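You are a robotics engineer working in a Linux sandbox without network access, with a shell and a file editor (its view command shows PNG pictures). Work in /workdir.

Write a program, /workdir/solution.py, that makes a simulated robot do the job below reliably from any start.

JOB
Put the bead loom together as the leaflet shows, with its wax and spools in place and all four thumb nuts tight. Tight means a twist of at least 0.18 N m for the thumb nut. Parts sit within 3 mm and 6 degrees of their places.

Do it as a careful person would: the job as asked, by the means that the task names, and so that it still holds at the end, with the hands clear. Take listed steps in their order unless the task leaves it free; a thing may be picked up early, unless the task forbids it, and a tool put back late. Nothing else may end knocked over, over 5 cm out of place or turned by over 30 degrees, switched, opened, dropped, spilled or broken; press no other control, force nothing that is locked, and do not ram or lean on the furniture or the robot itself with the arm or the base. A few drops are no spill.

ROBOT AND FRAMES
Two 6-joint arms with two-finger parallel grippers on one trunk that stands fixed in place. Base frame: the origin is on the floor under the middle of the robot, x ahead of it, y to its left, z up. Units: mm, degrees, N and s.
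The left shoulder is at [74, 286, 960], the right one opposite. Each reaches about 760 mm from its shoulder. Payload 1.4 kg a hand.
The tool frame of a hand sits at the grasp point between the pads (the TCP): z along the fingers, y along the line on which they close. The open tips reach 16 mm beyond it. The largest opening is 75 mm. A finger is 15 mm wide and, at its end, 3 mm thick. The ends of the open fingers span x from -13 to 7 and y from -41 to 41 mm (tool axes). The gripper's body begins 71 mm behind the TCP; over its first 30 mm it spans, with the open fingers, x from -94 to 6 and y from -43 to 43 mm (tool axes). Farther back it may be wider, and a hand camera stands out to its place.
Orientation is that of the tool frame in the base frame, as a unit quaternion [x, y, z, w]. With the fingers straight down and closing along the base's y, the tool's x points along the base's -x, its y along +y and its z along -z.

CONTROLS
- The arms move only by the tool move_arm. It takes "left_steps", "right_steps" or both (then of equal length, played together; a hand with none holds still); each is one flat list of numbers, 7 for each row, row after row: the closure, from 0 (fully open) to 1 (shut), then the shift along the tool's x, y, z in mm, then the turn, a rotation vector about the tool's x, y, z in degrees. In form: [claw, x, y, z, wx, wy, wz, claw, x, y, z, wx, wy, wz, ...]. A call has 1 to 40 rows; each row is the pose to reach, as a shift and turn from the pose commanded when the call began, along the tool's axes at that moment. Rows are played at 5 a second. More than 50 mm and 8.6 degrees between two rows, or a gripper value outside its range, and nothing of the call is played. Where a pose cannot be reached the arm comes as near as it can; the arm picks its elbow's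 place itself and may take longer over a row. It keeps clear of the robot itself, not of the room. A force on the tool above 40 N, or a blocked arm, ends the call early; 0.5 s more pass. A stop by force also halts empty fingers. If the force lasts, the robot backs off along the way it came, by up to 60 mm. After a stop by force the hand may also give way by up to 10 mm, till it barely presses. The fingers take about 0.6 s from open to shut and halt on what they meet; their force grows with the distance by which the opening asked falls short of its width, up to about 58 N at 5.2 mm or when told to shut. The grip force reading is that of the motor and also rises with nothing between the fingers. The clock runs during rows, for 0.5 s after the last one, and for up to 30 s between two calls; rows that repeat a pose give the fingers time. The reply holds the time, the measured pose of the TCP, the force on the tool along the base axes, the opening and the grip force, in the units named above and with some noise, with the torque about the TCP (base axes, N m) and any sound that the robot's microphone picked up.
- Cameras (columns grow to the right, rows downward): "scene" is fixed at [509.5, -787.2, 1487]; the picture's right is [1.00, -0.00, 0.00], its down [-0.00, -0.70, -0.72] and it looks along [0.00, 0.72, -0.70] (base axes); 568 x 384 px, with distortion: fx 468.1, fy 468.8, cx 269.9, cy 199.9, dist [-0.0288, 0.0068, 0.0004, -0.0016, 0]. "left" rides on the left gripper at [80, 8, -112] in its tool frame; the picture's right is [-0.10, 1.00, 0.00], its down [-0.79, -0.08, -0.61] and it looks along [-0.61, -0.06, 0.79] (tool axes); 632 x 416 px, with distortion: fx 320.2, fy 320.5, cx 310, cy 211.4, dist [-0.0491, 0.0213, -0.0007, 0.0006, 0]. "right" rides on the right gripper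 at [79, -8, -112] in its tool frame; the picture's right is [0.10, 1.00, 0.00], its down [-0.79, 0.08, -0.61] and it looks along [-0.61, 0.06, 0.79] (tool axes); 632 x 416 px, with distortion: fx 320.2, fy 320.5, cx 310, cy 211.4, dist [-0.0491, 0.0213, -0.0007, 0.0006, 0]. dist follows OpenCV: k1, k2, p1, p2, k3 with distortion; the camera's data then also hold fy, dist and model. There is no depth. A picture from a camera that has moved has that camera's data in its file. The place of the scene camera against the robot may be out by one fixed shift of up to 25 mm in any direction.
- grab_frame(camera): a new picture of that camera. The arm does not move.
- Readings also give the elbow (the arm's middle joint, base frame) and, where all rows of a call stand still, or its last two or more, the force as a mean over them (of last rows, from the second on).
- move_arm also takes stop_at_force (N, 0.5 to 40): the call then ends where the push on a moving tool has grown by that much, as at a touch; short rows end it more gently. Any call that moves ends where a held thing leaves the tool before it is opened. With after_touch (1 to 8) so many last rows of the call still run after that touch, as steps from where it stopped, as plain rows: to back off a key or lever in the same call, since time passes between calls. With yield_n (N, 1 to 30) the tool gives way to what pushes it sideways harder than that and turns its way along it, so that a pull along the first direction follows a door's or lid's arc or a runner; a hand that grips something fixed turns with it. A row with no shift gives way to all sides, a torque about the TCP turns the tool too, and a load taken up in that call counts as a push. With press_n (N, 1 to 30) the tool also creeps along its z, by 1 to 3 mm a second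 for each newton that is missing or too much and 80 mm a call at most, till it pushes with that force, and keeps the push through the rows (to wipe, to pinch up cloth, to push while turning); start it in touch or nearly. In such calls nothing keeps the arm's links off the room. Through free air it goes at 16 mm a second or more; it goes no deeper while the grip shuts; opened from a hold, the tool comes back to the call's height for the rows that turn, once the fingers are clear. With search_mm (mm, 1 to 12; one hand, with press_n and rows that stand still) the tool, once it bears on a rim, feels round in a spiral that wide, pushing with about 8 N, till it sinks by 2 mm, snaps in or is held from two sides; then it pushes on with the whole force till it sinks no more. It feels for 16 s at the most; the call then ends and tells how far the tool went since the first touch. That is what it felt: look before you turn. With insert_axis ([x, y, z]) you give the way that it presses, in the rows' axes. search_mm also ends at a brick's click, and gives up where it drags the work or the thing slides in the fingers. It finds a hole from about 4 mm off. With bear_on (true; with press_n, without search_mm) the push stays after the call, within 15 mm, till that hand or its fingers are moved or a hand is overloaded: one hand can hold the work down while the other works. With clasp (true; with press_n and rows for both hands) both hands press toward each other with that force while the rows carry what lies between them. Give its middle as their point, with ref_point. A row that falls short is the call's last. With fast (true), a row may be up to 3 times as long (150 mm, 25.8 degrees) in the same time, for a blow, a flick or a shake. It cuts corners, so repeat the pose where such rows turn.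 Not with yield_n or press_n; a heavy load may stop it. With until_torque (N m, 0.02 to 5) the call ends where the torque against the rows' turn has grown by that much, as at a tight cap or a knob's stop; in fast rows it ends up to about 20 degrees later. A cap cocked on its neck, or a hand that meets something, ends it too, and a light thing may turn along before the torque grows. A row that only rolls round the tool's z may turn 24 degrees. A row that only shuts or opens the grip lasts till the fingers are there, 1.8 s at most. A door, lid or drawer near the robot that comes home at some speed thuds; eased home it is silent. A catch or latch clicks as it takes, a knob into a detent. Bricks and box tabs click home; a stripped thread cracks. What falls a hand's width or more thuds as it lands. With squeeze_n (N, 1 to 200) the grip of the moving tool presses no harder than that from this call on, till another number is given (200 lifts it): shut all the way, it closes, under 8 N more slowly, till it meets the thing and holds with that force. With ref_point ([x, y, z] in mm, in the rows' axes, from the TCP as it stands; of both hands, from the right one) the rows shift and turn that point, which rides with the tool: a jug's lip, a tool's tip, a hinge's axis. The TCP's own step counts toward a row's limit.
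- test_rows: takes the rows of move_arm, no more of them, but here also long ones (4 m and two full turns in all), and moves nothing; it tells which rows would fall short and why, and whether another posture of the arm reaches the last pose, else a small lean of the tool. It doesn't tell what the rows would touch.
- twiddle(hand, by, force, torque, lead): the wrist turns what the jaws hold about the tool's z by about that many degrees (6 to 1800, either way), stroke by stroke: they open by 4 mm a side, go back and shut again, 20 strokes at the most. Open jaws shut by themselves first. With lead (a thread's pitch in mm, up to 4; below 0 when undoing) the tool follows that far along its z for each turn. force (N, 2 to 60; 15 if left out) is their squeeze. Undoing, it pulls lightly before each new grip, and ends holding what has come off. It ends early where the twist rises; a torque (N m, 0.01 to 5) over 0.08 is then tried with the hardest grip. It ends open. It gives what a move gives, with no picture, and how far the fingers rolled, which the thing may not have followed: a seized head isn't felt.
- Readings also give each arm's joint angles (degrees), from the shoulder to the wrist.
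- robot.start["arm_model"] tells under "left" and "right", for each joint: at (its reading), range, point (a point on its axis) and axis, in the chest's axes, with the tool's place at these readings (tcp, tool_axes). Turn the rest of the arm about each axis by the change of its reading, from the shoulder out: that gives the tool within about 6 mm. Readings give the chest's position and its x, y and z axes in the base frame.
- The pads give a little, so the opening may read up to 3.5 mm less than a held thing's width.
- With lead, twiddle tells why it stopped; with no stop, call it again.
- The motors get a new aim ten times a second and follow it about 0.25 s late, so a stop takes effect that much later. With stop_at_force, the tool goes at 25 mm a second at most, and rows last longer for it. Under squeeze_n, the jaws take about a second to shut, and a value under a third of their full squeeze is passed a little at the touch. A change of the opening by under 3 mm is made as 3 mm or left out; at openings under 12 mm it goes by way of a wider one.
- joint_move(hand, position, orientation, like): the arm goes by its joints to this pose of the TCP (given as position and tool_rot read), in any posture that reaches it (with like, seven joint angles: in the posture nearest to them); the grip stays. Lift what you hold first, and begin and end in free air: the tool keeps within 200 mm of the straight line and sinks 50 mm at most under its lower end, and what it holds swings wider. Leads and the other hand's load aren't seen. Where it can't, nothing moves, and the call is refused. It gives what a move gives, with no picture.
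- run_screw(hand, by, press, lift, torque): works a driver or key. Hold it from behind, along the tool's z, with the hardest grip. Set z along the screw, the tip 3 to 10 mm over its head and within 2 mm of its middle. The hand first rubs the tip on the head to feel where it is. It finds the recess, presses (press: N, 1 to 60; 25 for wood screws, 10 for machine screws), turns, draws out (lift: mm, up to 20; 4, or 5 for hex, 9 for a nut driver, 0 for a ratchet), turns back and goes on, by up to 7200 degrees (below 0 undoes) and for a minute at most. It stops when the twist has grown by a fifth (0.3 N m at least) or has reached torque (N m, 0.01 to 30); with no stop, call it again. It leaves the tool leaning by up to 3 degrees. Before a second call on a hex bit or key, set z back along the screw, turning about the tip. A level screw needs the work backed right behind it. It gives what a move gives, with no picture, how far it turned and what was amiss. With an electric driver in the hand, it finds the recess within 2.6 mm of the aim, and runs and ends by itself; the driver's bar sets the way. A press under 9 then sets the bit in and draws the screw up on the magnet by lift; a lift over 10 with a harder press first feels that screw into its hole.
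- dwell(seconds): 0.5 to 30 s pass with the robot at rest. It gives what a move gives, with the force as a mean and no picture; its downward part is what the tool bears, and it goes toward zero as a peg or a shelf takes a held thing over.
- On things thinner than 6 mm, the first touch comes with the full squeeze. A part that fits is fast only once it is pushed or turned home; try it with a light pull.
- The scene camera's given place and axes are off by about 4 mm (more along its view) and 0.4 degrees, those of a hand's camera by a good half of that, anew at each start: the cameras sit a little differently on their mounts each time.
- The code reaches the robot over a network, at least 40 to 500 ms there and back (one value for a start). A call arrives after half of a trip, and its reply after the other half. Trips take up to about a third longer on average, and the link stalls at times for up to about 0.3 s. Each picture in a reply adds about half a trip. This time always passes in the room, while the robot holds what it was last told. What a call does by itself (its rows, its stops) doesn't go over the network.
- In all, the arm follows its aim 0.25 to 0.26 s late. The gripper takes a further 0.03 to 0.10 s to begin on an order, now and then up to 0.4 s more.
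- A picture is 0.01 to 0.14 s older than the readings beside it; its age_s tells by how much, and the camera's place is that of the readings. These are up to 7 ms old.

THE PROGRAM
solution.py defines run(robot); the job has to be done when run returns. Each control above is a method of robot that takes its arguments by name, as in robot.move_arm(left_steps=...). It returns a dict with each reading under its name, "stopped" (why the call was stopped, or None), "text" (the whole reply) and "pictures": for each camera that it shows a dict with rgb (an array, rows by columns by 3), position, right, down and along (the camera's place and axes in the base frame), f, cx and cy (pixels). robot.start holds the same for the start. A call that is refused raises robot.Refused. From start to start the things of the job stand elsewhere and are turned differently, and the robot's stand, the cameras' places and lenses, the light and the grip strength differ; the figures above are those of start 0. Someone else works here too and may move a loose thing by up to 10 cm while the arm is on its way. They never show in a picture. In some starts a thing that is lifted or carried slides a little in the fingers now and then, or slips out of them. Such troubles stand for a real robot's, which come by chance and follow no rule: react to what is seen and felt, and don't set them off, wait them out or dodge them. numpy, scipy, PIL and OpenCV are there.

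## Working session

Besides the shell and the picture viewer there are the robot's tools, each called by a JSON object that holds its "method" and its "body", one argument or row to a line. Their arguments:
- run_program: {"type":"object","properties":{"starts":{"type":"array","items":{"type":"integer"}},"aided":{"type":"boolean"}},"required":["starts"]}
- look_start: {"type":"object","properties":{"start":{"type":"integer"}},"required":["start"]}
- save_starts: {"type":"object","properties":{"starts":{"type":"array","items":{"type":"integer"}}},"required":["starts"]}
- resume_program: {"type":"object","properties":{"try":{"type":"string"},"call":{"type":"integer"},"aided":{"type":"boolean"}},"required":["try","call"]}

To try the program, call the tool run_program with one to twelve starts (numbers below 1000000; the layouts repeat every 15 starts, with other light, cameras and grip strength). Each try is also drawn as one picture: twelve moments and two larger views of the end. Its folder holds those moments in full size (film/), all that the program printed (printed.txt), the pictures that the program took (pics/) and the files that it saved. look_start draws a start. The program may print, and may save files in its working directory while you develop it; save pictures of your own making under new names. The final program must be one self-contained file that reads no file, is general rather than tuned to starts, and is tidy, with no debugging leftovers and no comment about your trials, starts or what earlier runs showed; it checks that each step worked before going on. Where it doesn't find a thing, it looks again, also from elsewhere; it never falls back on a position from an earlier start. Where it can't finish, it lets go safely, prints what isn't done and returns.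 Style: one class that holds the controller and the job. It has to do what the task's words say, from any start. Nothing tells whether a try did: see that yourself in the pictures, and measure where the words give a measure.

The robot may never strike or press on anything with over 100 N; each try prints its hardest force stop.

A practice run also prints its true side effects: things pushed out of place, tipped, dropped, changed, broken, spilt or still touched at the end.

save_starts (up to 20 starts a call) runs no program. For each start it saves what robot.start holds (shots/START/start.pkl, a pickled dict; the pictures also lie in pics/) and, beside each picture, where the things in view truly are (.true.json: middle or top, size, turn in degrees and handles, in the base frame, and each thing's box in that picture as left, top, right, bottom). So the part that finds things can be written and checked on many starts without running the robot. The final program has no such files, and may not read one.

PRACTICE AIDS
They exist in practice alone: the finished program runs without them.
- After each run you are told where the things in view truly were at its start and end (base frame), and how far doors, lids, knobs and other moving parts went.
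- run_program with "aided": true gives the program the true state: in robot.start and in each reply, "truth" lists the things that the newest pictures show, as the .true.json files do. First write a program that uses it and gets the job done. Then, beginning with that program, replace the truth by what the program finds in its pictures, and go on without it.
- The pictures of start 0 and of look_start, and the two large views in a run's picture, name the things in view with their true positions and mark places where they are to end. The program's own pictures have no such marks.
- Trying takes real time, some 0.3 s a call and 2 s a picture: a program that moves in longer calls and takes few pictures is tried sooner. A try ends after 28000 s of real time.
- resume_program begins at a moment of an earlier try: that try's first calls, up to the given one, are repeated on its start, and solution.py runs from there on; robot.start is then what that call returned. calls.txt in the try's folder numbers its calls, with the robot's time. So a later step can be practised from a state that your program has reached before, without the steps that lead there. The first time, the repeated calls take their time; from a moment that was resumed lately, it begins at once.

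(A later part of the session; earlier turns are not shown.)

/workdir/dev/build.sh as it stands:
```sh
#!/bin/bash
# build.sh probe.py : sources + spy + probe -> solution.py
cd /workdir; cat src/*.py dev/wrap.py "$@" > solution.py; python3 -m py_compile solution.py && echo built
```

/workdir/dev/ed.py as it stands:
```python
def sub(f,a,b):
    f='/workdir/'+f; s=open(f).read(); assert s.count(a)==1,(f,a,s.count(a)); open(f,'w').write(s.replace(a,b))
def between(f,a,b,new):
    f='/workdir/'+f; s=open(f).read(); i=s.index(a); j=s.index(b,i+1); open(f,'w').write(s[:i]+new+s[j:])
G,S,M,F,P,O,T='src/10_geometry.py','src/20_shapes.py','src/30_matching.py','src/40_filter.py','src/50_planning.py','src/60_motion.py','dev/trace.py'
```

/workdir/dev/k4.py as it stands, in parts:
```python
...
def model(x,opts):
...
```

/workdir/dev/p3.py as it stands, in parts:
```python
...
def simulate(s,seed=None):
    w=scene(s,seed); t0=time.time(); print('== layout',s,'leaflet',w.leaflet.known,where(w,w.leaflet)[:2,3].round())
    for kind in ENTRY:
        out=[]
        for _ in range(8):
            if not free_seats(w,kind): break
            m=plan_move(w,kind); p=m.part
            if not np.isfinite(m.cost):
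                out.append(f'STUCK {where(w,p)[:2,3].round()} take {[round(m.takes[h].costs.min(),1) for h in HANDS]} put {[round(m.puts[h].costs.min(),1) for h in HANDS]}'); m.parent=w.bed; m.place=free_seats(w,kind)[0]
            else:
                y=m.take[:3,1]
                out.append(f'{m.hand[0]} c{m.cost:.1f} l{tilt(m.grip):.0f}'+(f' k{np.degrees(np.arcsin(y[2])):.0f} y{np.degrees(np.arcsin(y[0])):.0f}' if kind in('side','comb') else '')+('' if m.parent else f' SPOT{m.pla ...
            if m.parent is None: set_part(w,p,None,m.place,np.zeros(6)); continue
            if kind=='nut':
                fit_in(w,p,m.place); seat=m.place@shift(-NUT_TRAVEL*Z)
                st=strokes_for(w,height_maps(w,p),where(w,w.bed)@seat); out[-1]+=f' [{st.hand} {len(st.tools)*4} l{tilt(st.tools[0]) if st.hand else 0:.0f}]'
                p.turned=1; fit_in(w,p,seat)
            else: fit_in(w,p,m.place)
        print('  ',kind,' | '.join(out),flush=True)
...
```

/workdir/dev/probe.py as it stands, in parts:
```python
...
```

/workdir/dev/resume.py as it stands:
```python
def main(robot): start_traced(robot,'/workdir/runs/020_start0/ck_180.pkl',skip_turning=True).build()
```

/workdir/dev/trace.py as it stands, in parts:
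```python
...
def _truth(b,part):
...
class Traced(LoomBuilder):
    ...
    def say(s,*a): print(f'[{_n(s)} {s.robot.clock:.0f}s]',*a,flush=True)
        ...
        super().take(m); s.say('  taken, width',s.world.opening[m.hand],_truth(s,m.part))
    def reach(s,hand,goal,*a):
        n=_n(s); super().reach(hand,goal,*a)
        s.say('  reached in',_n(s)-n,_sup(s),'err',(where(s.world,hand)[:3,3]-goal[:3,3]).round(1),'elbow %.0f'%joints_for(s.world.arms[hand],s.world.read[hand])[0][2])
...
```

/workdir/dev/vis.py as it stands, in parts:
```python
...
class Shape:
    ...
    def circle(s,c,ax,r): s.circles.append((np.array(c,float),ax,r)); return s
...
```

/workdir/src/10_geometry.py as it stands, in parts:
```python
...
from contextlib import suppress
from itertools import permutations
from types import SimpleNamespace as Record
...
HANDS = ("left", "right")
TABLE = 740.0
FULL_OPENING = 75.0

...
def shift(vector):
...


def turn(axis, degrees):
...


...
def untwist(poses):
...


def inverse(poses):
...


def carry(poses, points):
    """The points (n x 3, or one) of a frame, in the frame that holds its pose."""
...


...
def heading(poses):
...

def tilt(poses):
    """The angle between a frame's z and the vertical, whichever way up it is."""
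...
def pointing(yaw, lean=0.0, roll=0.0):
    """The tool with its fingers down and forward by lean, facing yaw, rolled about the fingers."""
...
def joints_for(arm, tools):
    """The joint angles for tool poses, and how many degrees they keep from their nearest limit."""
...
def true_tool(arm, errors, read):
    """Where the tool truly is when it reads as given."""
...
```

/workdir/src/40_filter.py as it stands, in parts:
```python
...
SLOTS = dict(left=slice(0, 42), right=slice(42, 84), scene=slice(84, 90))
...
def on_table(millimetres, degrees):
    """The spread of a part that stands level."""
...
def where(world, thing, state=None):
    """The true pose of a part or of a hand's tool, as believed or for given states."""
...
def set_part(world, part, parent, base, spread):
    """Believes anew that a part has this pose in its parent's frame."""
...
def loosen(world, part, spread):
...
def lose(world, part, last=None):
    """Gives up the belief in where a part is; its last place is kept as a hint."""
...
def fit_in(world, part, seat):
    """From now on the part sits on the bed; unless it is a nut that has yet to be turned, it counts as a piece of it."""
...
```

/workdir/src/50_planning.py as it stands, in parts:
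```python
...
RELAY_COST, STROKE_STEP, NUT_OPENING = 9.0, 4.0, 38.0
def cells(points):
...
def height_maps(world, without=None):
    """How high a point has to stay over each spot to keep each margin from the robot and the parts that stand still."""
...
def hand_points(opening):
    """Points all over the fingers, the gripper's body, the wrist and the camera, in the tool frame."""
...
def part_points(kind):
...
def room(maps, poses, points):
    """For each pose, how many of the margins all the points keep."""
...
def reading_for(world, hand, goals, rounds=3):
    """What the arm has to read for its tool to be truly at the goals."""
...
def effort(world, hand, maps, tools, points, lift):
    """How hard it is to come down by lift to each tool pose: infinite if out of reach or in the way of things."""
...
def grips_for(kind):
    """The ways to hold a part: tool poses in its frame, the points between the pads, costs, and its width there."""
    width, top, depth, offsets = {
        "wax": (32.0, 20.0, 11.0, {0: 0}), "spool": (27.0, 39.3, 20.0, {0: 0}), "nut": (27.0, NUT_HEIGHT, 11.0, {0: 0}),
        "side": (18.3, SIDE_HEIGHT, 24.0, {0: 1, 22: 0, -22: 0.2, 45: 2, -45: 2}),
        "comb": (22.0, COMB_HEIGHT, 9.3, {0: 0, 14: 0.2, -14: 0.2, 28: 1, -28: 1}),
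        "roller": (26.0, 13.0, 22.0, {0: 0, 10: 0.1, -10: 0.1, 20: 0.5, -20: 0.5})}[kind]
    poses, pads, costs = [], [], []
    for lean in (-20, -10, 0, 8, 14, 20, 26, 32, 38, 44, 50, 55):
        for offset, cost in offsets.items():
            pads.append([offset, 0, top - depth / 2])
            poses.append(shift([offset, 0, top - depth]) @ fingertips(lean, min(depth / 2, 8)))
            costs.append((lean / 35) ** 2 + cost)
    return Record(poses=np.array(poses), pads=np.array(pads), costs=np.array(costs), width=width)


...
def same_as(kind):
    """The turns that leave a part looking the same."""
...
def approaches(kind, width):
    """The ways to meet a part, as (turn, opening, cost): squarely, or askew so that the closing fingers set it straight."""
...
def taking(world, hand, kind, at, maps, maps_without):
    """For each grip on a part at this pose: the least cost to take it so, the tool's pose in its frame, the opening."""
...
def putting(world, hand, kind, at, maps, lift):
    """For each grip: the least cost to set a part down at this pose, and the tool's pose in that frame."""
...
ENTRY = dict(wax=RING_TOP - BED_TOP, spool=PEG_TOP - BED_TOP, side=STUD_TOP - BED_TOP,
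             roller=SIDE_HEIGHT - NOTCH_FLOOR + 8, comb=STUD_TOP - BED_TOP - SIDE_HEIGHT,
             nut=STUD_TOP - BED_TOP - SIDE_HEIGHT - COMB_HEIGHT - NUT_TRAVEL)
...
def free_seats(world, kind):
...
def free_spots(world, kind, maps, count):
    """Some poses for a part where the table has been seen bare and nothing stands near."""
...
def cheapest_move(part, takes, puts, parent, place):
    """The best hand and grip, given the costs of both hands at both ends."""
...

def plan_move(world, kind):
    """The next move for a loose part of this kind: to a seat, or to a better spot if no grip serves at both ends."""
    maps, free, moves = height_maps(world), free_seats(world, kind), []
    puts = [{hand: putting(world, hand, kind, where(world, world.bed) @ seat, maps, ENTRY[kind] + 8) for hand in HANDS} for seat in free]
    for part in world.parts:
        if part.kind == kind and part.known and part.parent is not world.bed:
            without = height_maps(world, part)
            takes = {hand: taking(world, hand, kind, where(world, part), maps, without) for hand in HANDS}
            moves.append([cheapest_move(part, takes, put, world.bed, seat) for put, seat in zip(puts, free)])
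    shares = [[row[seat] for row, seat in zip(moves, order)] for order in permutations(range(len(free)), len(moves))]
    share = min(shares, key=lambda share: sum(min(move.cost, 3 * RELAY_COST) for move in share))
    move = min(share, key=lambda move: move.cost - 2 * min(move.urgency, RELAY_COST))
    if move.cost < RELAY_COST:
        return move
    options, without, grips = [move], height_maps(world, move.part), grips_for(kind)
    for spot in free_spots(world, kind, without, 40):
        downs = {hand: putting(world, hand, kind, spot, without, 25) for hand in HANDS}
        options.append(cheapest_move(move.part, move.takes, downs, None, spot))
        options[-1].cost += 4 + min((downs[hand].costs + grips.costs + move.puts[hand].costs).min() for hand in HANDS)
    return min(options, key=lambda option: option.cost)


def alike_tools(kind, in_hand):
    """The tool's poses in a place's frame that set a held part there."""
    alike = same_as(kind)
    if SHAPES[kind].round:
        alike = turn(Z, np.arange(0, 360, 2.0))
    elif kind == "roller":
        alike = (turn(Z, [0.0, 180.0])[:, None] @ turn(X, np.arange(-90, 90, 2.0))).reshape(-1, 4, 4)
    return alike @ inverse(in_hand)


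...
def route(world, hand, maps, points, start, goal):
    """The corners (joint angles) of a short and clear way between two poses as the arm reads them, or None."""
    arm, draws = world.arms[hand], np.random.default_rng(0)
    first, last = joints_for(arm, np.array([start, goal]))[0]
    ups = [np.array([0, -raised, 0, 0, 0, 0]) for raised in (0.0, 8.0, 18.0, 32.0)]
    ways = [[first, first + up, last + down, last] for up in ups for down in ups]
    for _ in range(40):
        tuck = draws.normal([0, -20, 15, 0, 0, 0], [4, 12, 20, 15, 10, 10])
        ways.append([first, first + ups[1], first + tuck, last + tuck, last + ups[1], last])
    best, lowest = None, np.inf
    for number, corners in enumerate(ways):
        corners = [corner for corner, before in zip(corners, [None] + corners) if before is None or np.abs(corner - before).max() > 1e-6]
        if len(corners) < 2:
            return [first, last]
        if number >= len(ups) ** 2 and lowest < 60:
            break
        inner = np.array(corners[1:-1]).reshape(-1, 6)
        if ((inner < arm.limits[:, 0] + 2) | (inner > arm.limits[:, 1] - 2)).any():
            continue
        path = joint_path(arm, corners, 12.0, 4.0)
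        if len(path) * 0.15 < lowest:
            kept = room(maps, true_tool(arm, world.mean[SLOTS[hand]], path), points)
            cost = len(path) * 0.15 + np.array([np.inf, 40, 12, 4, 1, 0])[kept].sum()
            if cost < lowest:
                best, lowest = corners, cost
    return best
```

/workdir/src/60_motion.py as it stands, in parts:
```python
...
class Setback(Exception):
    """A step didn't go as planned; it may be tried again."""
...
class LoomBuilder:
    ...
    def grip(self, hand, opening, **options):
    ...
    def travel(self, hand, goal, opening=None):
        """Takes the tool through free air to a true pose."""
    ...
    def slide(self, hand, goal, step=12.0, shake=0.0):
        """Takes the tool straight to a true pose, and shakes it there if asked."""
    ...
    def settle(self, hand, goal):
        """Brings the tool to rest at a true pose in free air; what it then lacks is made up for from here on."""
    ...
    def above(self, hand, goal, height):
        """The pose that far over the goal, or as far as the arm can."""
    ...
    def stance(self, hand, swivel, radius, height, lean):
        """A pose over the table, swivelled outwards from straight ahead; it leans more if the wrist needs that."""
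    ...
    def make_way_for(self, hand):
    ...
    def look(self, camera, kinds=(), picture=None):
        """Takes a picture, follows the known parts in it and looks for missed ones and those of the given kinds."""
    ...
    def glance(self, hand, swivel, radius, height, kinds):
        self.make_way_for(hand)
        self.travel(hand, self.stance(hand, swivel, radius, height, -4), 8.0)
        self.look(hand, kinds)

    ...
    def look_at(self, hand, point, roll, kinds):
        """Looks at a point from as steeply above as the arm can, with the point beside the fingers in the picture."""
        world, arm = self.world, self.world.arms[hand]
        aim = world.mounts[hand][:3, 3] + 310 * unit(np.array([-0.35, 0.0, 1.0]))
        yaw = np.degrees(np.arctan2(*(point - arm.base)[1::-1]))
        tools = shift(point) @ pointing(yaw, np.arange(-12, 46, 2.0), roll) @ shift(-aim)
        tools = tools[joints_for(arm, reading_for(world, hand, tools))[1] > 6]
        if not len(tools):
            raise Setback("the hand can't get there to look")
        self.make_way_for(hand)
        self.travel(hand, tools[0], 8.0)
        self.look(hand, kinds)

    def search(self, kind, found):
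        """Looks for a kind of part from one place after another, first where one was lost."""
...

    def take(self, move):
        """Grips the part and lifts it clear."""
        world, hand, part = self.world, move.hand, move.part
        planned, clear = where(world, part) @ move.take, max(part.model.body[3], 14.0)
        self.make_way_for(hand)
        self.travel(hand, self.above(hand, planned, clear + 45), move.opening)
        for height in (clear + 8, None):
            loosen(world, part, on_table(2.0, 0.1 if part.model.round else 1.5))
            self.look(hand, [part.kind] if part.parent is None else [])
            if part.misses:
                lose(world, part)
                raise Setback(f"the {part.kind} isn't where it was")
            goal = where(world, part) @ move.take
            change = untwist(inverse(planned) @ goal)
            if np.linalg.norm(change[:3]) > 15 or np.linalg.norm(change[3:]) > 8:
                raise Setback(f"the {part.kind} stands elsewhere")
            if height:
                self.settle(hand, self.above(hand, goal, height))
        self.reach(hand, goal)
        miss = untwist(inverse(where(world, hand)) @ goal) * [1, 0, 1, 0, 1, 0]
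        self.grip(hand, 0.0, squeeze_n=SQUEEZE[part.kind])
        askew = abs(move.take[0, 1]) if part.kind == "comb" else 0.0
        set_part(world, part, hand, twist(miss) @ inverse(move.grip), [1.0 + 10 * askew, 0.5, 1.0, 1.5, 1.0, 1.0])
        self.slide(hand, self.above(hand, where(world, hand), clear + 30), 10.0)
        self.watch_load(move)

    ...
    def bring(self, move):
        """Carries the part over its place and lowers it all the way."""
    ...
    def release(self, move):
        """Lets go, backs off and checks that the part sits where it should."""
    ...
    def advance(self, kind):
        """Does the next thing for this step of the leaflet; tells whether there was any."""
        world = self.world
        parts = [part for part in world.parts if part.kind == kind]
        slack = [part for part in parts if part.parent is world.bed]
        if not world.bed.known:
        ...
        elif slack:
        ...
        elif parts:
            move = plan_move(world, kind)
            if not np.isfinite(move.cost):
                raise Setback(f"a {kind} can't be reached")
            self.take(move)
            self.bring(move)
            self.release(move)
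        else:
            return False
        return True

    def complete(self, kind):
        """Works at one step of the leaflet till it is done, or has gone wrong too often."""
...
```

```bash
cd /workdir/dev && cp -r ../src /tmp/src_bak_c6 && cat > /tmp/e.py <<'E'
from ed import *
between(P,"def plan_move(world, kind):","def alike_tools(",'''def relays(world, move, maps):
    """The moves that set a part on a free spot, from where another grip or the other hand can take it on."""
    kind = move.part.kind
    for spot in free_spots(world, kind, maps, 40):
        downs = {hand: putting(world, hand, kind, spot, maps, 25) for hand in HANDS}
        relay = cheapest_move(move.part, move.takes, downs, None, spot)
        relay.cost += 4 + min((downs[hand].costs + grips_for(kind).costs + move.puts[hand].costs).min() for hand in HANDS)
        yield relay


def drags(world, move, maps):
    """The moves that draw a flat part nearer, with the fingertips hooked behind it."""
    at, (_, width, _, top), points = where(world, move.part), move.part.model.body, hand_points(SHUT)
    skews, leans, rolls = np.reshape(np.meshgrid((-25, 0, 25), (20, 32, 44, 52, 58), (-110, -90, 0, 90, 110)), (3, -1))
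    hooks = []
    for hook in pointing(skews, leans, rolls):
        tips = carry(hook, points[points[:, 2] > -20])
        rise = 4.5 - tips[:, 2].min()
        low = tips[tips[:, 2] + rise < top + 3]
        hooks.append(shift([width + 6 - low[:, 0].min(), -low[:, 1].mean(), rise]) @ hook)
    for side, length in product((-90, 90), (50, 80, 110)):
        way, tools = shift(np.linspace(0, length, 7)[:, None] * -turn(Z, side)[:3, 0]), turn(Z, side) @ np.array(hooks)
        crowding = np.array([np.inf, 6, 3, 1.5, 0.5, 0])[room(maps, shift(3 * Z) @ at @ way, part_points(move.part.kind))].max()
        for hand in HANDS:
            costs = effort(world, hand, maps, at @ way[:, None] @ tools, points, 20).max(axis=0) + (leans / 50) ** 2 + (skews / 25) ** 2
            if np.isfinite(costs.min() + crowding):
                takes = {other: taking(world, other, move.part.kind, at @ way[-1], maps, maps) for other in HANDS}
                onward = min(cheapest_move(move.part, takes, move.puts, None, None).cost, 3 * RELAY_COST - length / 20)
                yield Record(cost=costs.min() + crowding + onward, hand=hand, part=move.part, parent=None, place=at @ way[-1],
                             take=tools[costs.argmin()], opening=SHUT, grip=None)


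def plan_move(world, kind):
    """The next move for a loose part of this kind: to a seat, or to a better spot if no grip serves at both ends."""
    maps, free, moves = height_maps(world), free_seats(world, kind), []
    puts = [{hand: putting(world, hand, kind, where(world, world.bed) @ seat, maps, ENTRY[kind] + 8) for hand in HANDS} for seat in free]
    for part in world.parts:
        if part.kind == kind and part.known and part.parent is not world.bed:
            without = height_maps(world, part)
            takes = {hand: taking(world, hand, kind, where(world, part), maps, without) for hand in HANDS}
            moves.append([cheapest_move(part, takes, put, world.bed, seat) for put, seat in zip(puts, free)])
    shares = [[row[seat] for row, seat in zip(moves, order)] for order in permutations(range(len(free)), len(moves))]
    share = min(shares, key=lambda share: sum(min(move.cost, 3 * RELAY_COST) for move in share))
    for move in sorted(share, key=lambda move: move.cost - 2 * min(move.urgency, RELAY_COST)):
        if move.cost > RELAY_COST:
            without = height_maps(world, move.part)
            options = [move, *relays(world, move, without), *(drags(world, move, without) if kind == "comb" else [])]
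            move = min(options, key=lambda option: option.cost)
        if np.isfinite(move.cost):
            break
    return move


''')
sub(G,"from itertools import permutations","from itertools import permutations, product")
sub(G,"FULL_OPENING = 75.0","FULL_OPENING, SHUT = 75.0, 8.0")
sub(O,"self.travel(hand, self.stance(hand, swivel, radius, height, -4), 8.0)","self.travel(hand, self.stance(hand, swivel, radius, height, -4), SHUT)")
sub(O,"self.travel(hand, tools[0], 8.0)","self.travel(hand, tools[0], SHUT)")
sub(P,'''            kept = room(maps, true_tool(arm, world.mean[SLOTS[hand]], path), points)
''','''            tools = true_tool(arm, world.mean[SLOTS[hand]], path)
            rising = np.cumprod(np.diff(path[:, 2, 3], prepend=start[2, 3]) > 5) * (np.arange(len(path)) < 3)
            kept = np.maximum(room(maps, tools, points), rising)
''')
between(O,"    def take(self, move):","        miss = untwist(inverse(where(world, hand)) @ goal) * [1, 0, 1, 0, 1, 0]",'''    def approach(self, move):
        """Brings the fingers down to the part, looking twice on the way; returns the pose that they were to take."""
        world, hand, part = self.world, move.hand, move.part
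        planned, clear = where(world, part) @ move.take, max(part.model.body[3], 14.0)
        self.make_way_for(hand)
        self.travel(hand, self.above(hand, planned, clear + 45), move.opening)
        for height in (clear + 8, None):
            loosen(world, part, on_table(2.0, 0.1 if part.model.round else 1.5))
            self.look(hand, [part.kind] if part.parent is None else [])
            if part.misses:
                lose(world, part)
                raise Setback(f"the {part.kind} isn't where it was")
            goal = where(world, part) @ move.take
            change = untwist(inverse(planned) @ goal)
            if np.linalg.norm(change[:3]) > 15 or np.linalg.norm(change[3:]) > 8:
                raise Setback(f"the {part.kind} stands elsewhere")
            if height:
                self.settle(hand, self.above(hand, goal, height))
        self.reach(hand, goal)
        return goal

    def drag(self, move):
        """Draws the part along the table and looks where it has got to."""
        world, hand, part = self.world, move.hand, move.part
        self.approach(move)
        lose(world, part, move.place)
        self.slide(hand, move.place @ move.take, 7.0)
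        self.slide(hand, self.above(hand, move.place @ move.take, 50))
        self.search(part.kind, lambda: part.known)

    def take(self, move):
        """Grips the part and lifts it clear."""
        world, hand, part = self.world, move.hand, move.part
        goal = self.approach(move)
''')
sub(O,"self.slide(hand, self.above(hand, where(world, hand), clear + 30), 10.0)","self.slide(hand, self.above(hand, where(world, hand), max(part.model.body[3], 14.0) + 30), 10.0)")
sub(O,'''            if not np.isfinite(move.cost):
                raise Setback(f"a {kind} can't be reached")
            self.take(move)
            self.bring(move)
            self.release(move)
''','''            if not np.isfinite(move.cost):
                lose(world, move.part)
                raise Setback(f"a {kind} can't be reached")
            if move.grip is None:
                self.drag(move)
            else:
                self.take(move)
                self.bring(move)
                self.release(move)
''')
sub(T,"    def reach(s,hand,goal,*a):",'''    def drag(s,m):
        s.say(f'DRAG {m.hand} cost {m.cost:.1f} lean {tilt(m.take):.0f} at {where(s.world,m.part)[:3,3].round()} -> {m.place[:2,3].round()} joints',joints_for(s.world.arms[m.hand],where(s.world,m.part)@m.take)[0].round(),'true',_truth(s,m.part))
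        super().drag(m); s.say('  dragged to',where(s.world,m.part)[:3,3].round(),heading(where(s.world,m.part)).round(),_truth(s,m.part))
    def reach(s,hand,goal,*a):''')
sub('dev/p3.py',"            else:\n                y=m.take","            elif m.grip is None: out.append(f'DRAG {m.hand} c{m.cost:.1f} l{tilt(m.take):.0f} {where(w,p)[:2,3].round()}->{m.place[:2,3].round()} j{joints_for(w.arms[m.hand],where(w,p)@m.take)[0].round()}')\n            else:\n                y=m.take")
E
PYTHONPATH=. python3 /tmp/e.py && (time python3 p3.py 0 > /tmp/a.txt 2>&1 & python3 p3.py 10 > /tmp/b.txt 2>&1; wait; cat /tmp/a.txt /tmp/b.txt)
```

```text
== layout 0 leaflet True [626. 181.]
   wax r c1.1 l14
   spool r c1.7 l20 | r c1.9 l26
   side l c1.4 l14 k0 y-0 | l c1.5 l20 k0 y0
   roller r c2.3 l0 | l c0.9 l0
   comb DRAG right c6.6 l52 [ 729. -364.]->[ 619. -366.] j[ -3.  78.  51.  -1.  87. -92.] | r c5.2 l44 k0 y-15 | STUCK [671. -89.] take [np.float64(inf), np.float64(inf)] put [np.float64(inf), np.float64(0.5)]
   nut r c1.0 l0 [left 244 l0] | r c1.1 l0 [right 240 l0] | l c1.1 l0 [left 240 l0] | r c5.7 l55 [right 148 l28]
== layout 10 leaflet True [614. 192.]
   wax r c1.1 l14
   spool r c1.4 l10 | r c1.5 l10
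   side l c0.9 l14 k0 y0 | l c2.0 l32 k0 y-0
   roller l c1.9 l0 | l c2.2 l8
   comb r c1.8 l26 k0 y0 | l c10.6 l44 k0 y15
   nut r c1.1 l0 [right 244 l0] | l c1.0 l0 [left 244 l0] | l c1.3 l0 [left 244 l0] | r c2.0 l26 [left 152 l28]
real	0m12.022s
user	0m11.683s
sys	0m0.182s
```

```bash
cd /workdir/dev && cat > /tmp/e.py <<'E'
from ed import *
sub(P,"28: 1, -28: 1}),","28: 1, -28: 1, 44: 3, -44: 3}),")
sub('dev/p3.py',"out.append(f'{m.hand[0]} c{m.cost:.1f} l{tilt(m.grip):.0f}'","out.append(f'{m.hand[0]} c{m.cost:.1f} l{tilt(m.grip):.0f} o{m.grip[0,3]:.0f} e{joints_for(w.arms[m.hand],where(w,p)@m.take)[0][2]:.0f}'")
E
PYTHONPATH=. python3 /tmp/e.py && (time python3 p3.py 0 2 > /tmp/a.txt 2>&1 & python3 p3.py 10 4 > /tmp/b.txt 2>&1; wait; cat /tmp/a.txt /tmp/b.txt) | grep -E "==|comb"; cat > q3.py <<'E'
from lib import *
ck=pickle.load(open('../runs/021_start0/ck_221.pkl','rb')); w=ck['world']
maps=height_maps(w)
G=grips_for('comb')
p=[p for p in w.parts if p.kind=='comb'][1]
for h in HANDS:
  arm=w.arms[h]
  at=where(w,p); print('comb',at[:3,3])
  for askew,op,cost in approaches('comb',22):
    sw=same_as('comb')[:,None]@shift(G.pads)@askew@shift(-G.pads); T=(at@sw@G.poses).reshape(-1,4,4)
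    s0=joints_for(arm,T)[1]; R=reading_for(w,h,T,1); j,s1=joints_for(arm,R); s2=joints_for(arm,shift(25*Z)@R)[1]
    rm=room(maps,T,hand_points(op)); ok=np.flatnonzero(np.minimum(s1,s2)>2)
    print(h,round(heading(askew)),[(int(tilt(T[i]).round()),int(G.pads[i%len(G.pads)][0]),int(s1[i]),int(rm[i])) for i in ok])
E
python3 q3.py
```

```text
== layout 0 leaflet True [626. 181.]
   comb l c16.6 l50 o-55 e31 k0 y15 | DRAG right c6.6 l52 [ 729. -364.]->[ 619. -366.] j[ -3.  78.  51.  -1.  87. -92.] | r c5.2 l44 o-10 e44 k0 y-15
== layout 2 leaflet True [556. 227.]
   comb r c2.9 l38 o-23 e47 k0 y0 | r c7.2 l50 o-11 e51 k0 y30
== layout 10 leaflet True [614. 192.]
   comb r c1.8 l26 o-8 e71 k0 y0 | l c10.6 l44 o-38 e40 k0 y15
== layout 4 leaflet True [647. 141.]
   comb r c4.1 l32 o-9 e53 k0 y-15 | r c7.6 l44 o18 e55 k0 y30
comb [669.72 -90.62 740.03]
left 0 [(50, -44, 7, 0), (55, -28, 6, 0), (55, -44, 13, 0)]
left -15 [(55, -44, 7, 0)]
left -30 []
left -42 []
left -52 []
left 15 [(50, -44, 7, 0), (55, -28, 7, 0), (55, -44, 13, 0)]
left 30 [(55, -44, 10, 0)]
left 42 []
left 52 []
comb [669.72 -90.62 740.03]
right 0 []
right -15 []
right -30 []
right -42 []
right -52 []
right 15 [(50, -14, 2, 0), (50, -28, 5, 0), (50, -44, 7, 0), (55, 0, 7, 0), (55, 14, 5, 0), (55, -14, 9, 0), (55, -28, 10, 0), (55, -44, 11, 0)]
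right 30 [(38, -44, 4, 0), (44, 0, 7, 0), (44, 14, 3, 0), (44, -14, 9, 0), (44, -28, 11, 0), (44, -44, 13, 0), (50, 0, 14, 0), (50, 14, 12, 0), (50, -14, 16, 0), (50, 28, 10, 0), (50, -28, 17, 0), (50, 44, 7, 0), (50, -44, 18, 0), (55, 0, 18, 0), (55, 14, 17, 0), (55, -14, 19, 0), (55, 28, 15, 0), (55, -28, 21, 0), (55, 44, 13, 0), (55, -44, 22, 0)]
right 42 [(38, -14, 5, 0), (38, -28, 8, 0), (38, -44, 11, 0), (44, 0, 12, 0), (44, 14, 10, 0), (44, -14, 14, 0), (44, 28, 7, 0), (44, -28, 16, 0), (44, 44, 3, 0), (44, -44, 18, 0), (50, 0, 19, 0), (50, 14, 17, 0), (50, -14, 20, 0), (50, 28, 15, 0), (50, -28, 21, 0), (50, 44, 13, 0), (50, -44, 23, 0), (55, 0, 22, 0), (55, 14, 21, 0), (55, -14, 24, 0), (55, 28, 19, 0), (55, -28, 25, 0), (55, 44, 17, 0), (55, -44, 26, 0)]
right 52 [(38, 0, 5, 0), (38, -14, 8, 0), (38, -28, 11, 0), (38, -44, 13, 0), (44, 0, 15, 0), (44, 14, 12, 0), (44, -14, 17, 0), (44, 28, 10, 0), (44, -28, 18, 0), (44, 44, 6, 0), (44, -44, 20, 0), (50, 0, 20, 0), (50, 14, 19, 0), (50, -14, 22, 0), (50, 28, 17, 0), (50, -28, 23, 0), (50, 44, 14, 0), (50, -44, 25, 0), (55, 0, 24, 0), (55, 14, 23, 0), (55, -14, 25, 0), (55, 28, 21, 0), (55, -28, 27, 0), (55, 44, 19, 0), (55, -44, 28, 0)]
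real	0m16.561s
user	0m16.088s
sys	0m0.283s
```

```bash
cd /workdir/dev && cat > q4.py <<'E'
from lib import *
ck=pickle.load(open('../runs/021_start0/ck_221.pkl','rb')); w=ck['world']
maps=height_maps(w)
G=grips_for('comb')
p=[p for p in w.parts if p.kind=='comb'][1]
h='left'; arm=w.arms[h]; at=where(w,p)
im=cv2.cvtColor(np.clip((maps[0]-738)*2.5,0,255).astype(np.uint8),cv2.COLOR_GRAY2BGR); k=3
im=cv2.resize(im,None,fx=k,fy=k,interpolation=cv2.INTER_NEAREST)
for askew,op,cost in approaches('comb',22)[:1]:
    sw=same_as('comb')[:,None]@shift(G.pads)@askew@shift(-G.pads); T=(at@sw@G.poses).reshape(-1,4,4)
    R=reading_for(w,h,T,1); j,s1=joints_for(arm,R); i=np.flatnonzero(s1>2)[0]
    P=hand_points(op); Q=carry(T[i],P); r,c=cells(Q); bad=Q[:,2]<=maps[1][r,c]
    print(P[bad],Q[bad],maps[0][r,c][bad])
    for a,b,x in zip(r,c,bad): cv2.circle(im,(int(b*k),int(a*k)),1,(0,0,255) if x else (0,200,0),-1)
cv2.imwrite('/workdir/v/a.png',im[200*k:520*k,300*k:700*k][::-1,::-1])
E
python3 q4.py
```

```text
[[ -7.05 -44.91 -45.  ]
 [  6.5  -44.91 -45.  ]
 [-13.92 -48.19 -52.  ]
 [ -7.12 -48.19 -52.  ]
 [ -0.31 -48.19 -52.  ]
 [  6.5  -48.19 -52.  ]
 [ -6.9  -44.8  -59.  ]
 [ -6.9  -51.   -59.  ]
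 [ -0.2  -51.   -59.  ]] [[576.94 -66.99 791.95]
 [570.5  -61.13 781.57]
 [574.04 -68.79 801.71]
 [570.8  -65.85 796.5 ]
 [567.56 -62.9  791.29]
 [564.32 -59.95 786.07]
 [569.01 -59.64 800.84]
 [564.84 -64.23 800.83]
 [561.65 -61.33 795.7 ]] [741.  741.  799.5 799.5 799.5 801.2 741.  801.2 801.2]
```

View /workdir/v/a.png

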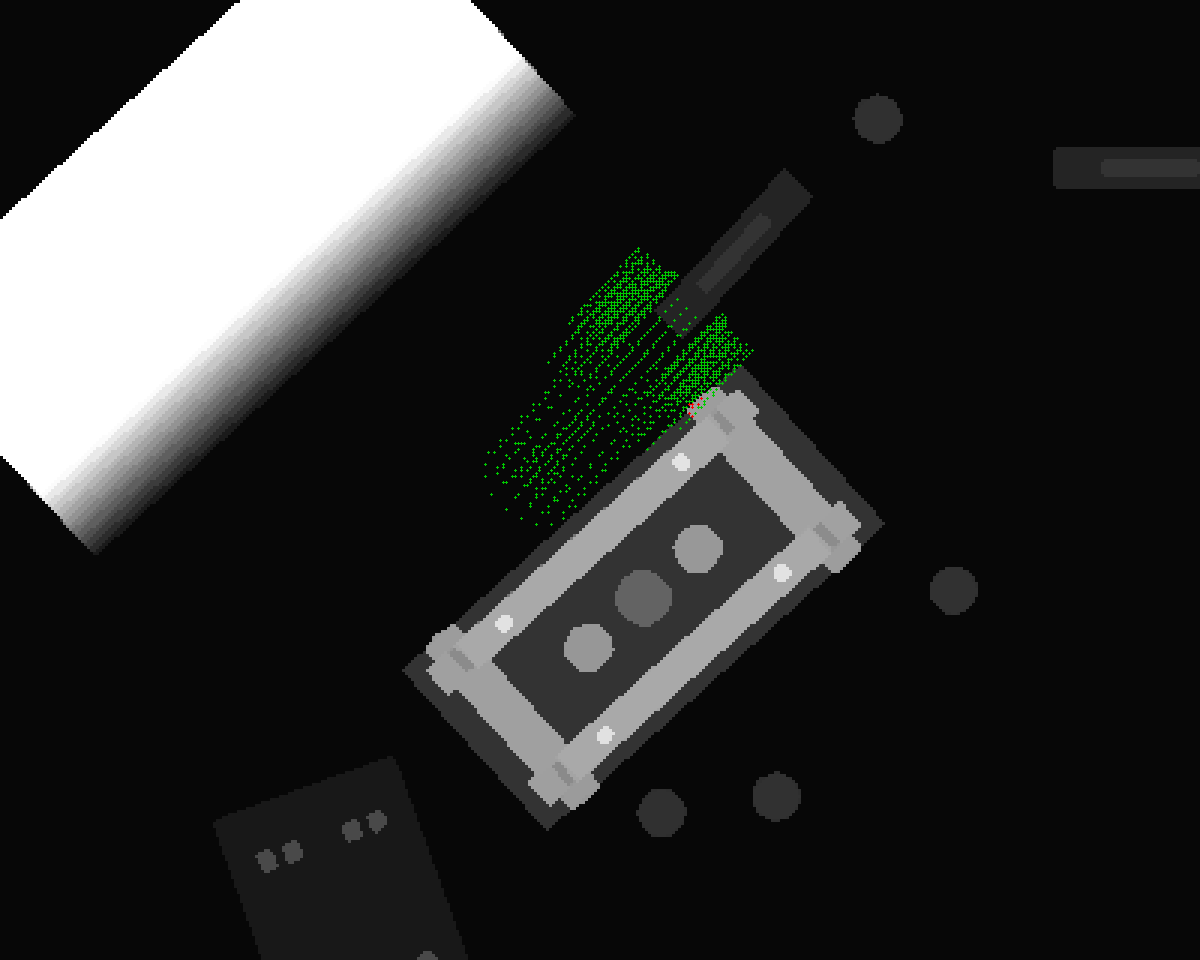

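```bash
cd /workdir/dev && cat > /tmp/e.py <<'E'
from ed import *
between(P,"def drags(world, move, maps):","def plan_move(",'''def hooks(half, top):
    """Poses of the shut fingers just outside a part's face that lies this far along x, and what each costs."""
    points, tools, costs = hand_points(SHUT), [], []
    for yaw, skew, lean, roll in product((0, 90, 180, 270), (-20, 0, 20), (0, 20, 32, 44, 52, 58), (-90, 0, 90)):
        tool = pointing(yaw + skew, lean, roll)
        tips = carry(tool, points[points[:, 2] > -20])
        rise = 4.5 - tips[:, 2].min()
        low = tips[tips[:, 2] + rise < top + 3]
        tools.append(shift([half + 6 - low[:, 0].min(), -low[:, 1].mean(), rise]) @ tool)
        costs.append((lean / 50) ** 2 + abs(skew) / 15)
    return np.array(tools), np.array(costs)


def drags(world, move, maps, at, depth=2):
    """The moves that shift a flat part along the table with the fingertips, so that it can be taken afterwards."""
    kind, (length, width, _, top) = move.part.kind, move.part.model.body
    for face, half in ((0, length), (90, width), (180, length), (270, width)):
        tools, strain = hooks(half, top)
        tools = turn(Z, face) @ tools
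        for distance in (60, 115):
            way = at @ shift(np.linspace(0, -distance, 6)[:, None] * turn(Z, face)[:3, 0])
            crowding = np.array([np.inf, 6, 3, 1.5, 0.5, 0])[room(maps, shift(3 * Z) @ way, part_points(kind))].max()
            costs = np.array([effort(world, hand, maps, way[:, None] @ tools, hand_points(SHUT), 20).max(axis=0) for hand in HANDS])
            side, best = np.unravel_index(np.argmin(costs + strain), costs.shape)
            cost = 1 + costs[side, best] + strain[best] + crowding
            if np.isfinite(cost):
                takes = {hand: taking(world, hand, kind, way[-1], maps, maps) for hand in HANDS}
                onward = [cheapest_move(move.part, takes, move.puts, None, None)]
                if onward[0].cost > RELAY_COST and depth > 1:
                    onward += drags(world, move, maps, way[-1], depth - 1)
                yield Record(cost=cost + min(option.cost for option in onward), hand=HANDS[side], part=move.part,
                             parent=None, place=way[-1], take=tools[best], opening=SHUT, grip=None)


''')
sub(P,'''            options = [move, *relays(world, move, without), *(drags(world, move, without) if kind == "comb" else [])]
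''','''            options = [move, *relays(world, move, without)]
            if kind == "comb":
                options += drags(world, move, without, where(world, move.part))
''')
E
PYTHONPATH=. python3 /tmp/e.py && (time python3 p3.py 0 > /tmp/a.txt 2>&1 & python3 p3.py 10 > /tmp/b.txt 2>&1; wait; cat /tmp/a.txt /tmp/b.txt) | grep -E "==|comb|Error|line"; cat > q5.py <<'E'
from lib import *
ck=pickle.load(open('../runs/021_start0/ck_221.pkl','rb')); w=ck['world']
for _ in range(6):
    t0=time.time(); m=plan_move(w,'comb'); p=m.part
    print(m.hand,round(m.cost,1),'DRAG' if m.grip is None else 'take',where(w,p)[:2,3].round(),'->',m.place[:2,3].round(),'lean',tilt(m.take).round(),joints_for(w.arms[m.hand],where(w,p)@m.take)[0].round(),round(time.time()-t0))
    if m.parent is None: set_part(w,p,None,m.place,np.zeros(6))
    else: fit_in(w,p,m.place)
    if not free_seats(w,'comb') or not np.isfinite(m.cost): break
E
python3 q5.py
```

```text
== layout 0 leaflet True [626. 181.]
   comb DRAG right c9.1 l52 [671. -89.]->[626. -49.] j[ 6. 83. 40.  7. 73. 76.] | l c4.3 l44 o-24 e52 k0 y0 | DRAG right c7.3 l52 [ 729. -364.]->[ 614. -366.] j[ -3.  78.  51.  -1.  87. -92.] | r c4.9 l38 o-9 e44 k0 y-15
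== layout 10 leaflet True [614. 192.]
   comb r c1.8 l26 o-8 e71 k0 y0 | DRAG right c6.0 l32 [638. -69.]->[586.  33.] j[ 9. 75. 43. 31. 80. 74.] | l c3.0 l44 o-24 e75 k0 y-0
right 7.4 DRAG [ 727. -368.] -> [ 612. -369.] lean 52.0 [ -3.  78.  52.  -1.  87. -92.] 8
right 5.0 take [ 612. -369.] -> [-80.   0.] lean 44.0 [  2.  70.  50.  48. 133.  72.] 1
right 21.2 DRAG [670. -91.] -> [625. -50.] lean 52.0 [ 6. 82. 42.  6. 73. 76.] 5
left 10.8 take [625. -50.] -> [426. 213.] lean 44.0 [30. 71. 52. 14. 81. -9.] 7
right 2.9 take [426. 213.] -> [80.  0.] lean 38.0 [ 59.  70.  49.  27. 109.  27.] 0
real	0m19.237s
user	0m18.818s
sys	0m0.238s
```

```bash
cd /workdir && ls runs/021_start0 | tr '\n' ' '; head -3 runs/021_start0/calls.txt | cut -c1-200; tail -8 runs/021_start0/calls.txt | cut -c1-200; wc -l runs/021_start0/calls.txt; echo "def main(robot): start_traced(robot,'/workdir/runs/021_start0/ck_221.pkl',skip_turning=True).build()" > dev/resume.py; dev/build.sh dev/trace.py dev/resume.py
```

```text
calls.txt ck_180.pkl ck_200.pkl ck_221.pkl ck_222.pkl film film.png log.pkl pics printed.txt solution.py 1 7.2 s move_arm
2 9.1 s move_arm
3 9.2 s grab_frame
216 370.6 s move_arm
217 372.1 s move_arm
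218 373.4 s move_arm
219 374.7 s move_arm
220 376.1 s move_arm
221 376.3 s grab_frame
222 381.8 s move_arm
223 397.0 s move_arm
223 runs/021_start0/calls.txt
built
```

{"method": "resume_program", "body": {
  "try": "021_start0",
  "call": 221,
  "aided": true
}}

```text
start 0: the program ran to its end; ended at 890 s after 275 calls; force stops 0; side effects: none; picture: runs/022_start0/film.png
truly, at the start (base frame, mm): loom bed middle [443.0, -31.0, 784.0], turned -47.0 degrees; thread wax middle [547.0, -338.0, 750.0], turned -150.0 degrees; warp spool middle [621.0, -196.0, 760.0], turned -11.0 degrees; loom side middle [507.0, 104.0, 763.0], turned 126.0 degrees; warp roller middle [222.0, 193.0, 763.0], turned -70.0 degrees; comb bar middle [729.0, -364.0, 749.0], turned -179.0 degrees; warp spool middle [603.0, -286.0, 760.0], turned -105.0 degrees; loom side middle [540.0, 189.0, 763.0], turned -46.0 degrees; warp roller middle [243.0, 136.0, 763.0], turned -70.0 degrees; comb bar middle [671.0, -89.0, 749.0], turned -132.0 degrees; thumb nut middle [299.0, -42.0, 748.0], turned -47.0 degrees; thumb nut middle [310.0, -118.0, 748.0], turned 111.0 degrees; thumb nut middle [448.0, -235.0, 748.0], turned 70.0 degrees; thumb nut middle [760.0, -183.0, 748.0], turned -40.0 degrees; roller rest middle [232.0, 165.0, 753.0], turned -70.0 degrees
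truly, at the end (base frame, mm): loom bed middle [443.0, -31.0, 784.0], turned -48.0 degrees; thread wax middle [443.0, -32.0, 768.0], turned -114.0 degrees; warp spool middle [475.0, -67.0, 778.0], turned -1.0 degrees; loom side middle [405.0, -65.0, 781.0], turned 132.0 degrees; warp roller middle [363.0, 57.0, 789.0], turned -48.0 degrees; comb bar middle [388.0, 27.0, 813.0], turned -48.0 degrees; warp spool middle [409.0, 5.0, 778.0], turned -69.0 degrees; loom side middle [479.0, 2.0, 781.0], turned -48.0 degrees; warp roller middle [522.0, -118.0, 789.0], turned -48.0 degrees; comb bar middle [496.0, -91.0, 813.0], turned -47.0 degrees; thumb nut middle [426.0, 61.0, 829.0], turned 49.0 degrees; thumb nut middle [352.0, -6.0, 829.0], turned -23.0 degrees; thumb nut middle [460.0, -124.0, 829.0], turned -47.0 degrees; thumb nut middle [533.0, -57.0, 830.0], turned 51.0 degrees; sealed bead pot middle [389.0, 615.0, 779.0], turned -45.0 degrees; sealed bead pot middle [460.0, 559.0, 779.0], turned -45.0 degrees
nut
[452 809s] TAKE nut right cost 7.9 lean 55 grip [-10.   0.  20.] askew  at [ 760. -187.  740.] -> seat [80. 50.] true ([760.0, -183.0, 748.0], -40.0, 0)
[460 823s]   reached in 4 nut64 err [-0.7  0.6 -1.4] elbow 33
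[463 827s]     load 0.69/98* 0.68/99 0.68/99  in hand [ 0.5 -0.   1.7 -0.2 -0.  -0. ] rel [241.6  80.9 -47.7] a1.2 bed None ([756.0, -183.0, 782.0], -38.0, 2)
[463 827s]   taken, width 25.7 ([756.0, -183.0, 782.0], -38.0, 2)
        align 0.48 -> 0.65 [-1.7 -0.1  2.3  0.1  0.2 -0.3] 231
[465 831s]     load 0.57/98* 0.60/86 0.65/81  in hand [ 0.7 -0.1  1.8 -0.5 -0.3  0. ] rel [-0.5 -2.2 34.9] a0.7 bed 0.60 ([532.0, -58.0, 864.0], -25.0, 0)
[467 837s]       settled in 2 F [0.9, 0.4, -0.8]
[468 837s]     load 0.55/98* 0.55/98 0.54/99  in hand [ 0.9 -0.1  1.8 -0.7 -0.4  0. ] rel [ 0.8 -0.7 13.6] a0.2 bed 0.68 ([533.0, -58.0, 843.0], -25.0, 1)
[469 839s]       down shake 0.0 [0.4 1.1 9.8] a0.1 F [0.6, -0.5, 1.1] ([535.0, -57.0, 839.0], -25.0, 1)
[470 840s]       down shake 0.0 [0.  1.3 5.4] a0.2 F [0.9, -0.3, -0.2] ([535.0, -57.0, 835.0], -25.0, 1)
[471 841s]       down shake 0.0 [0.4 1.5 5.1] a0.5 F [-1.7, -1.0, 2.1] ([535.0, -57.0, 835.0], -25.0, 1)
[472 843s]       down shake 0.8833333333333334 [-0.4  0.2  0.8] a0.5 F [-0.7, 0.3, 0.6] ([533.0, -57.0, 830.0], -24.0, 0)
[473 843s]     load 0.55/98* 0.56/98 0.62/84  in hand [ 0.9 -0.   1.7 -0.8 -0.3 -0. ] rel [0.1 0.6 0.6] a0.5 bed 0.57 ([533.0, -57.0, 830.0], -24.0, 0)
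[476 847s]   released bed61 nut58 ([533.0, -57.0, 830.0], -24.0, 0) bed [([443.0, -31.0, 784.0], -48.0, 0)]
[476 847s] CHECKPOINT nut
[476 847s] TIGHTEN ([533.0, -57.0, 830.0], -24.0, 0)
        align 0.48 -> 0.64 [-1.7  1.6  1.8 -0.2 -0.   0. ] 814
[480 858s]       settled in 2 F [-15.6, -5.9, -1.5]
[482 860s]   reached in 1 bed56 res76 nut72 err [-0.2 -1.4 -2.1] elbow 33
[484 864s]     stroke right rows 9 run free True T [0.09, 0.03, 0.1] F [-9.4, -5.0, 0.0] w 25.7 z 822.3 0.0 ([533.0, -57.0, 830.0], -168.0, 0) [([443.0, -31.0, 784.0], -48.0, 0)]
[487 869s]   reached in 1 bed55 res77 nut76 err [ 0.1  0.5 -1.4] elbow 31
[489 874s]     stroke right rows 9 run free True T [0.07, 0.23, 0.14] F [13.0, 7.9, 0.7] w 25.8 z 821.9 144.0 ([533.0, -57.0, 830.0], 50.0, 0) [([443.0, -31.0, 784.0], -48.0, 0)]
[492 878s]   tightened 2300 ([533.0, -57.0, 830.0], 51.0, 0) PAST SEAT -75.0 bed [([443.0, -31.0, 784.0], -48.0, 0)]
[492 878s] CHECKPOINT nut
[495 885s]       settled in 3 F [-6.8, -2.4, -0.2]
The loom is assembled.
real time 596 cpu 74
```

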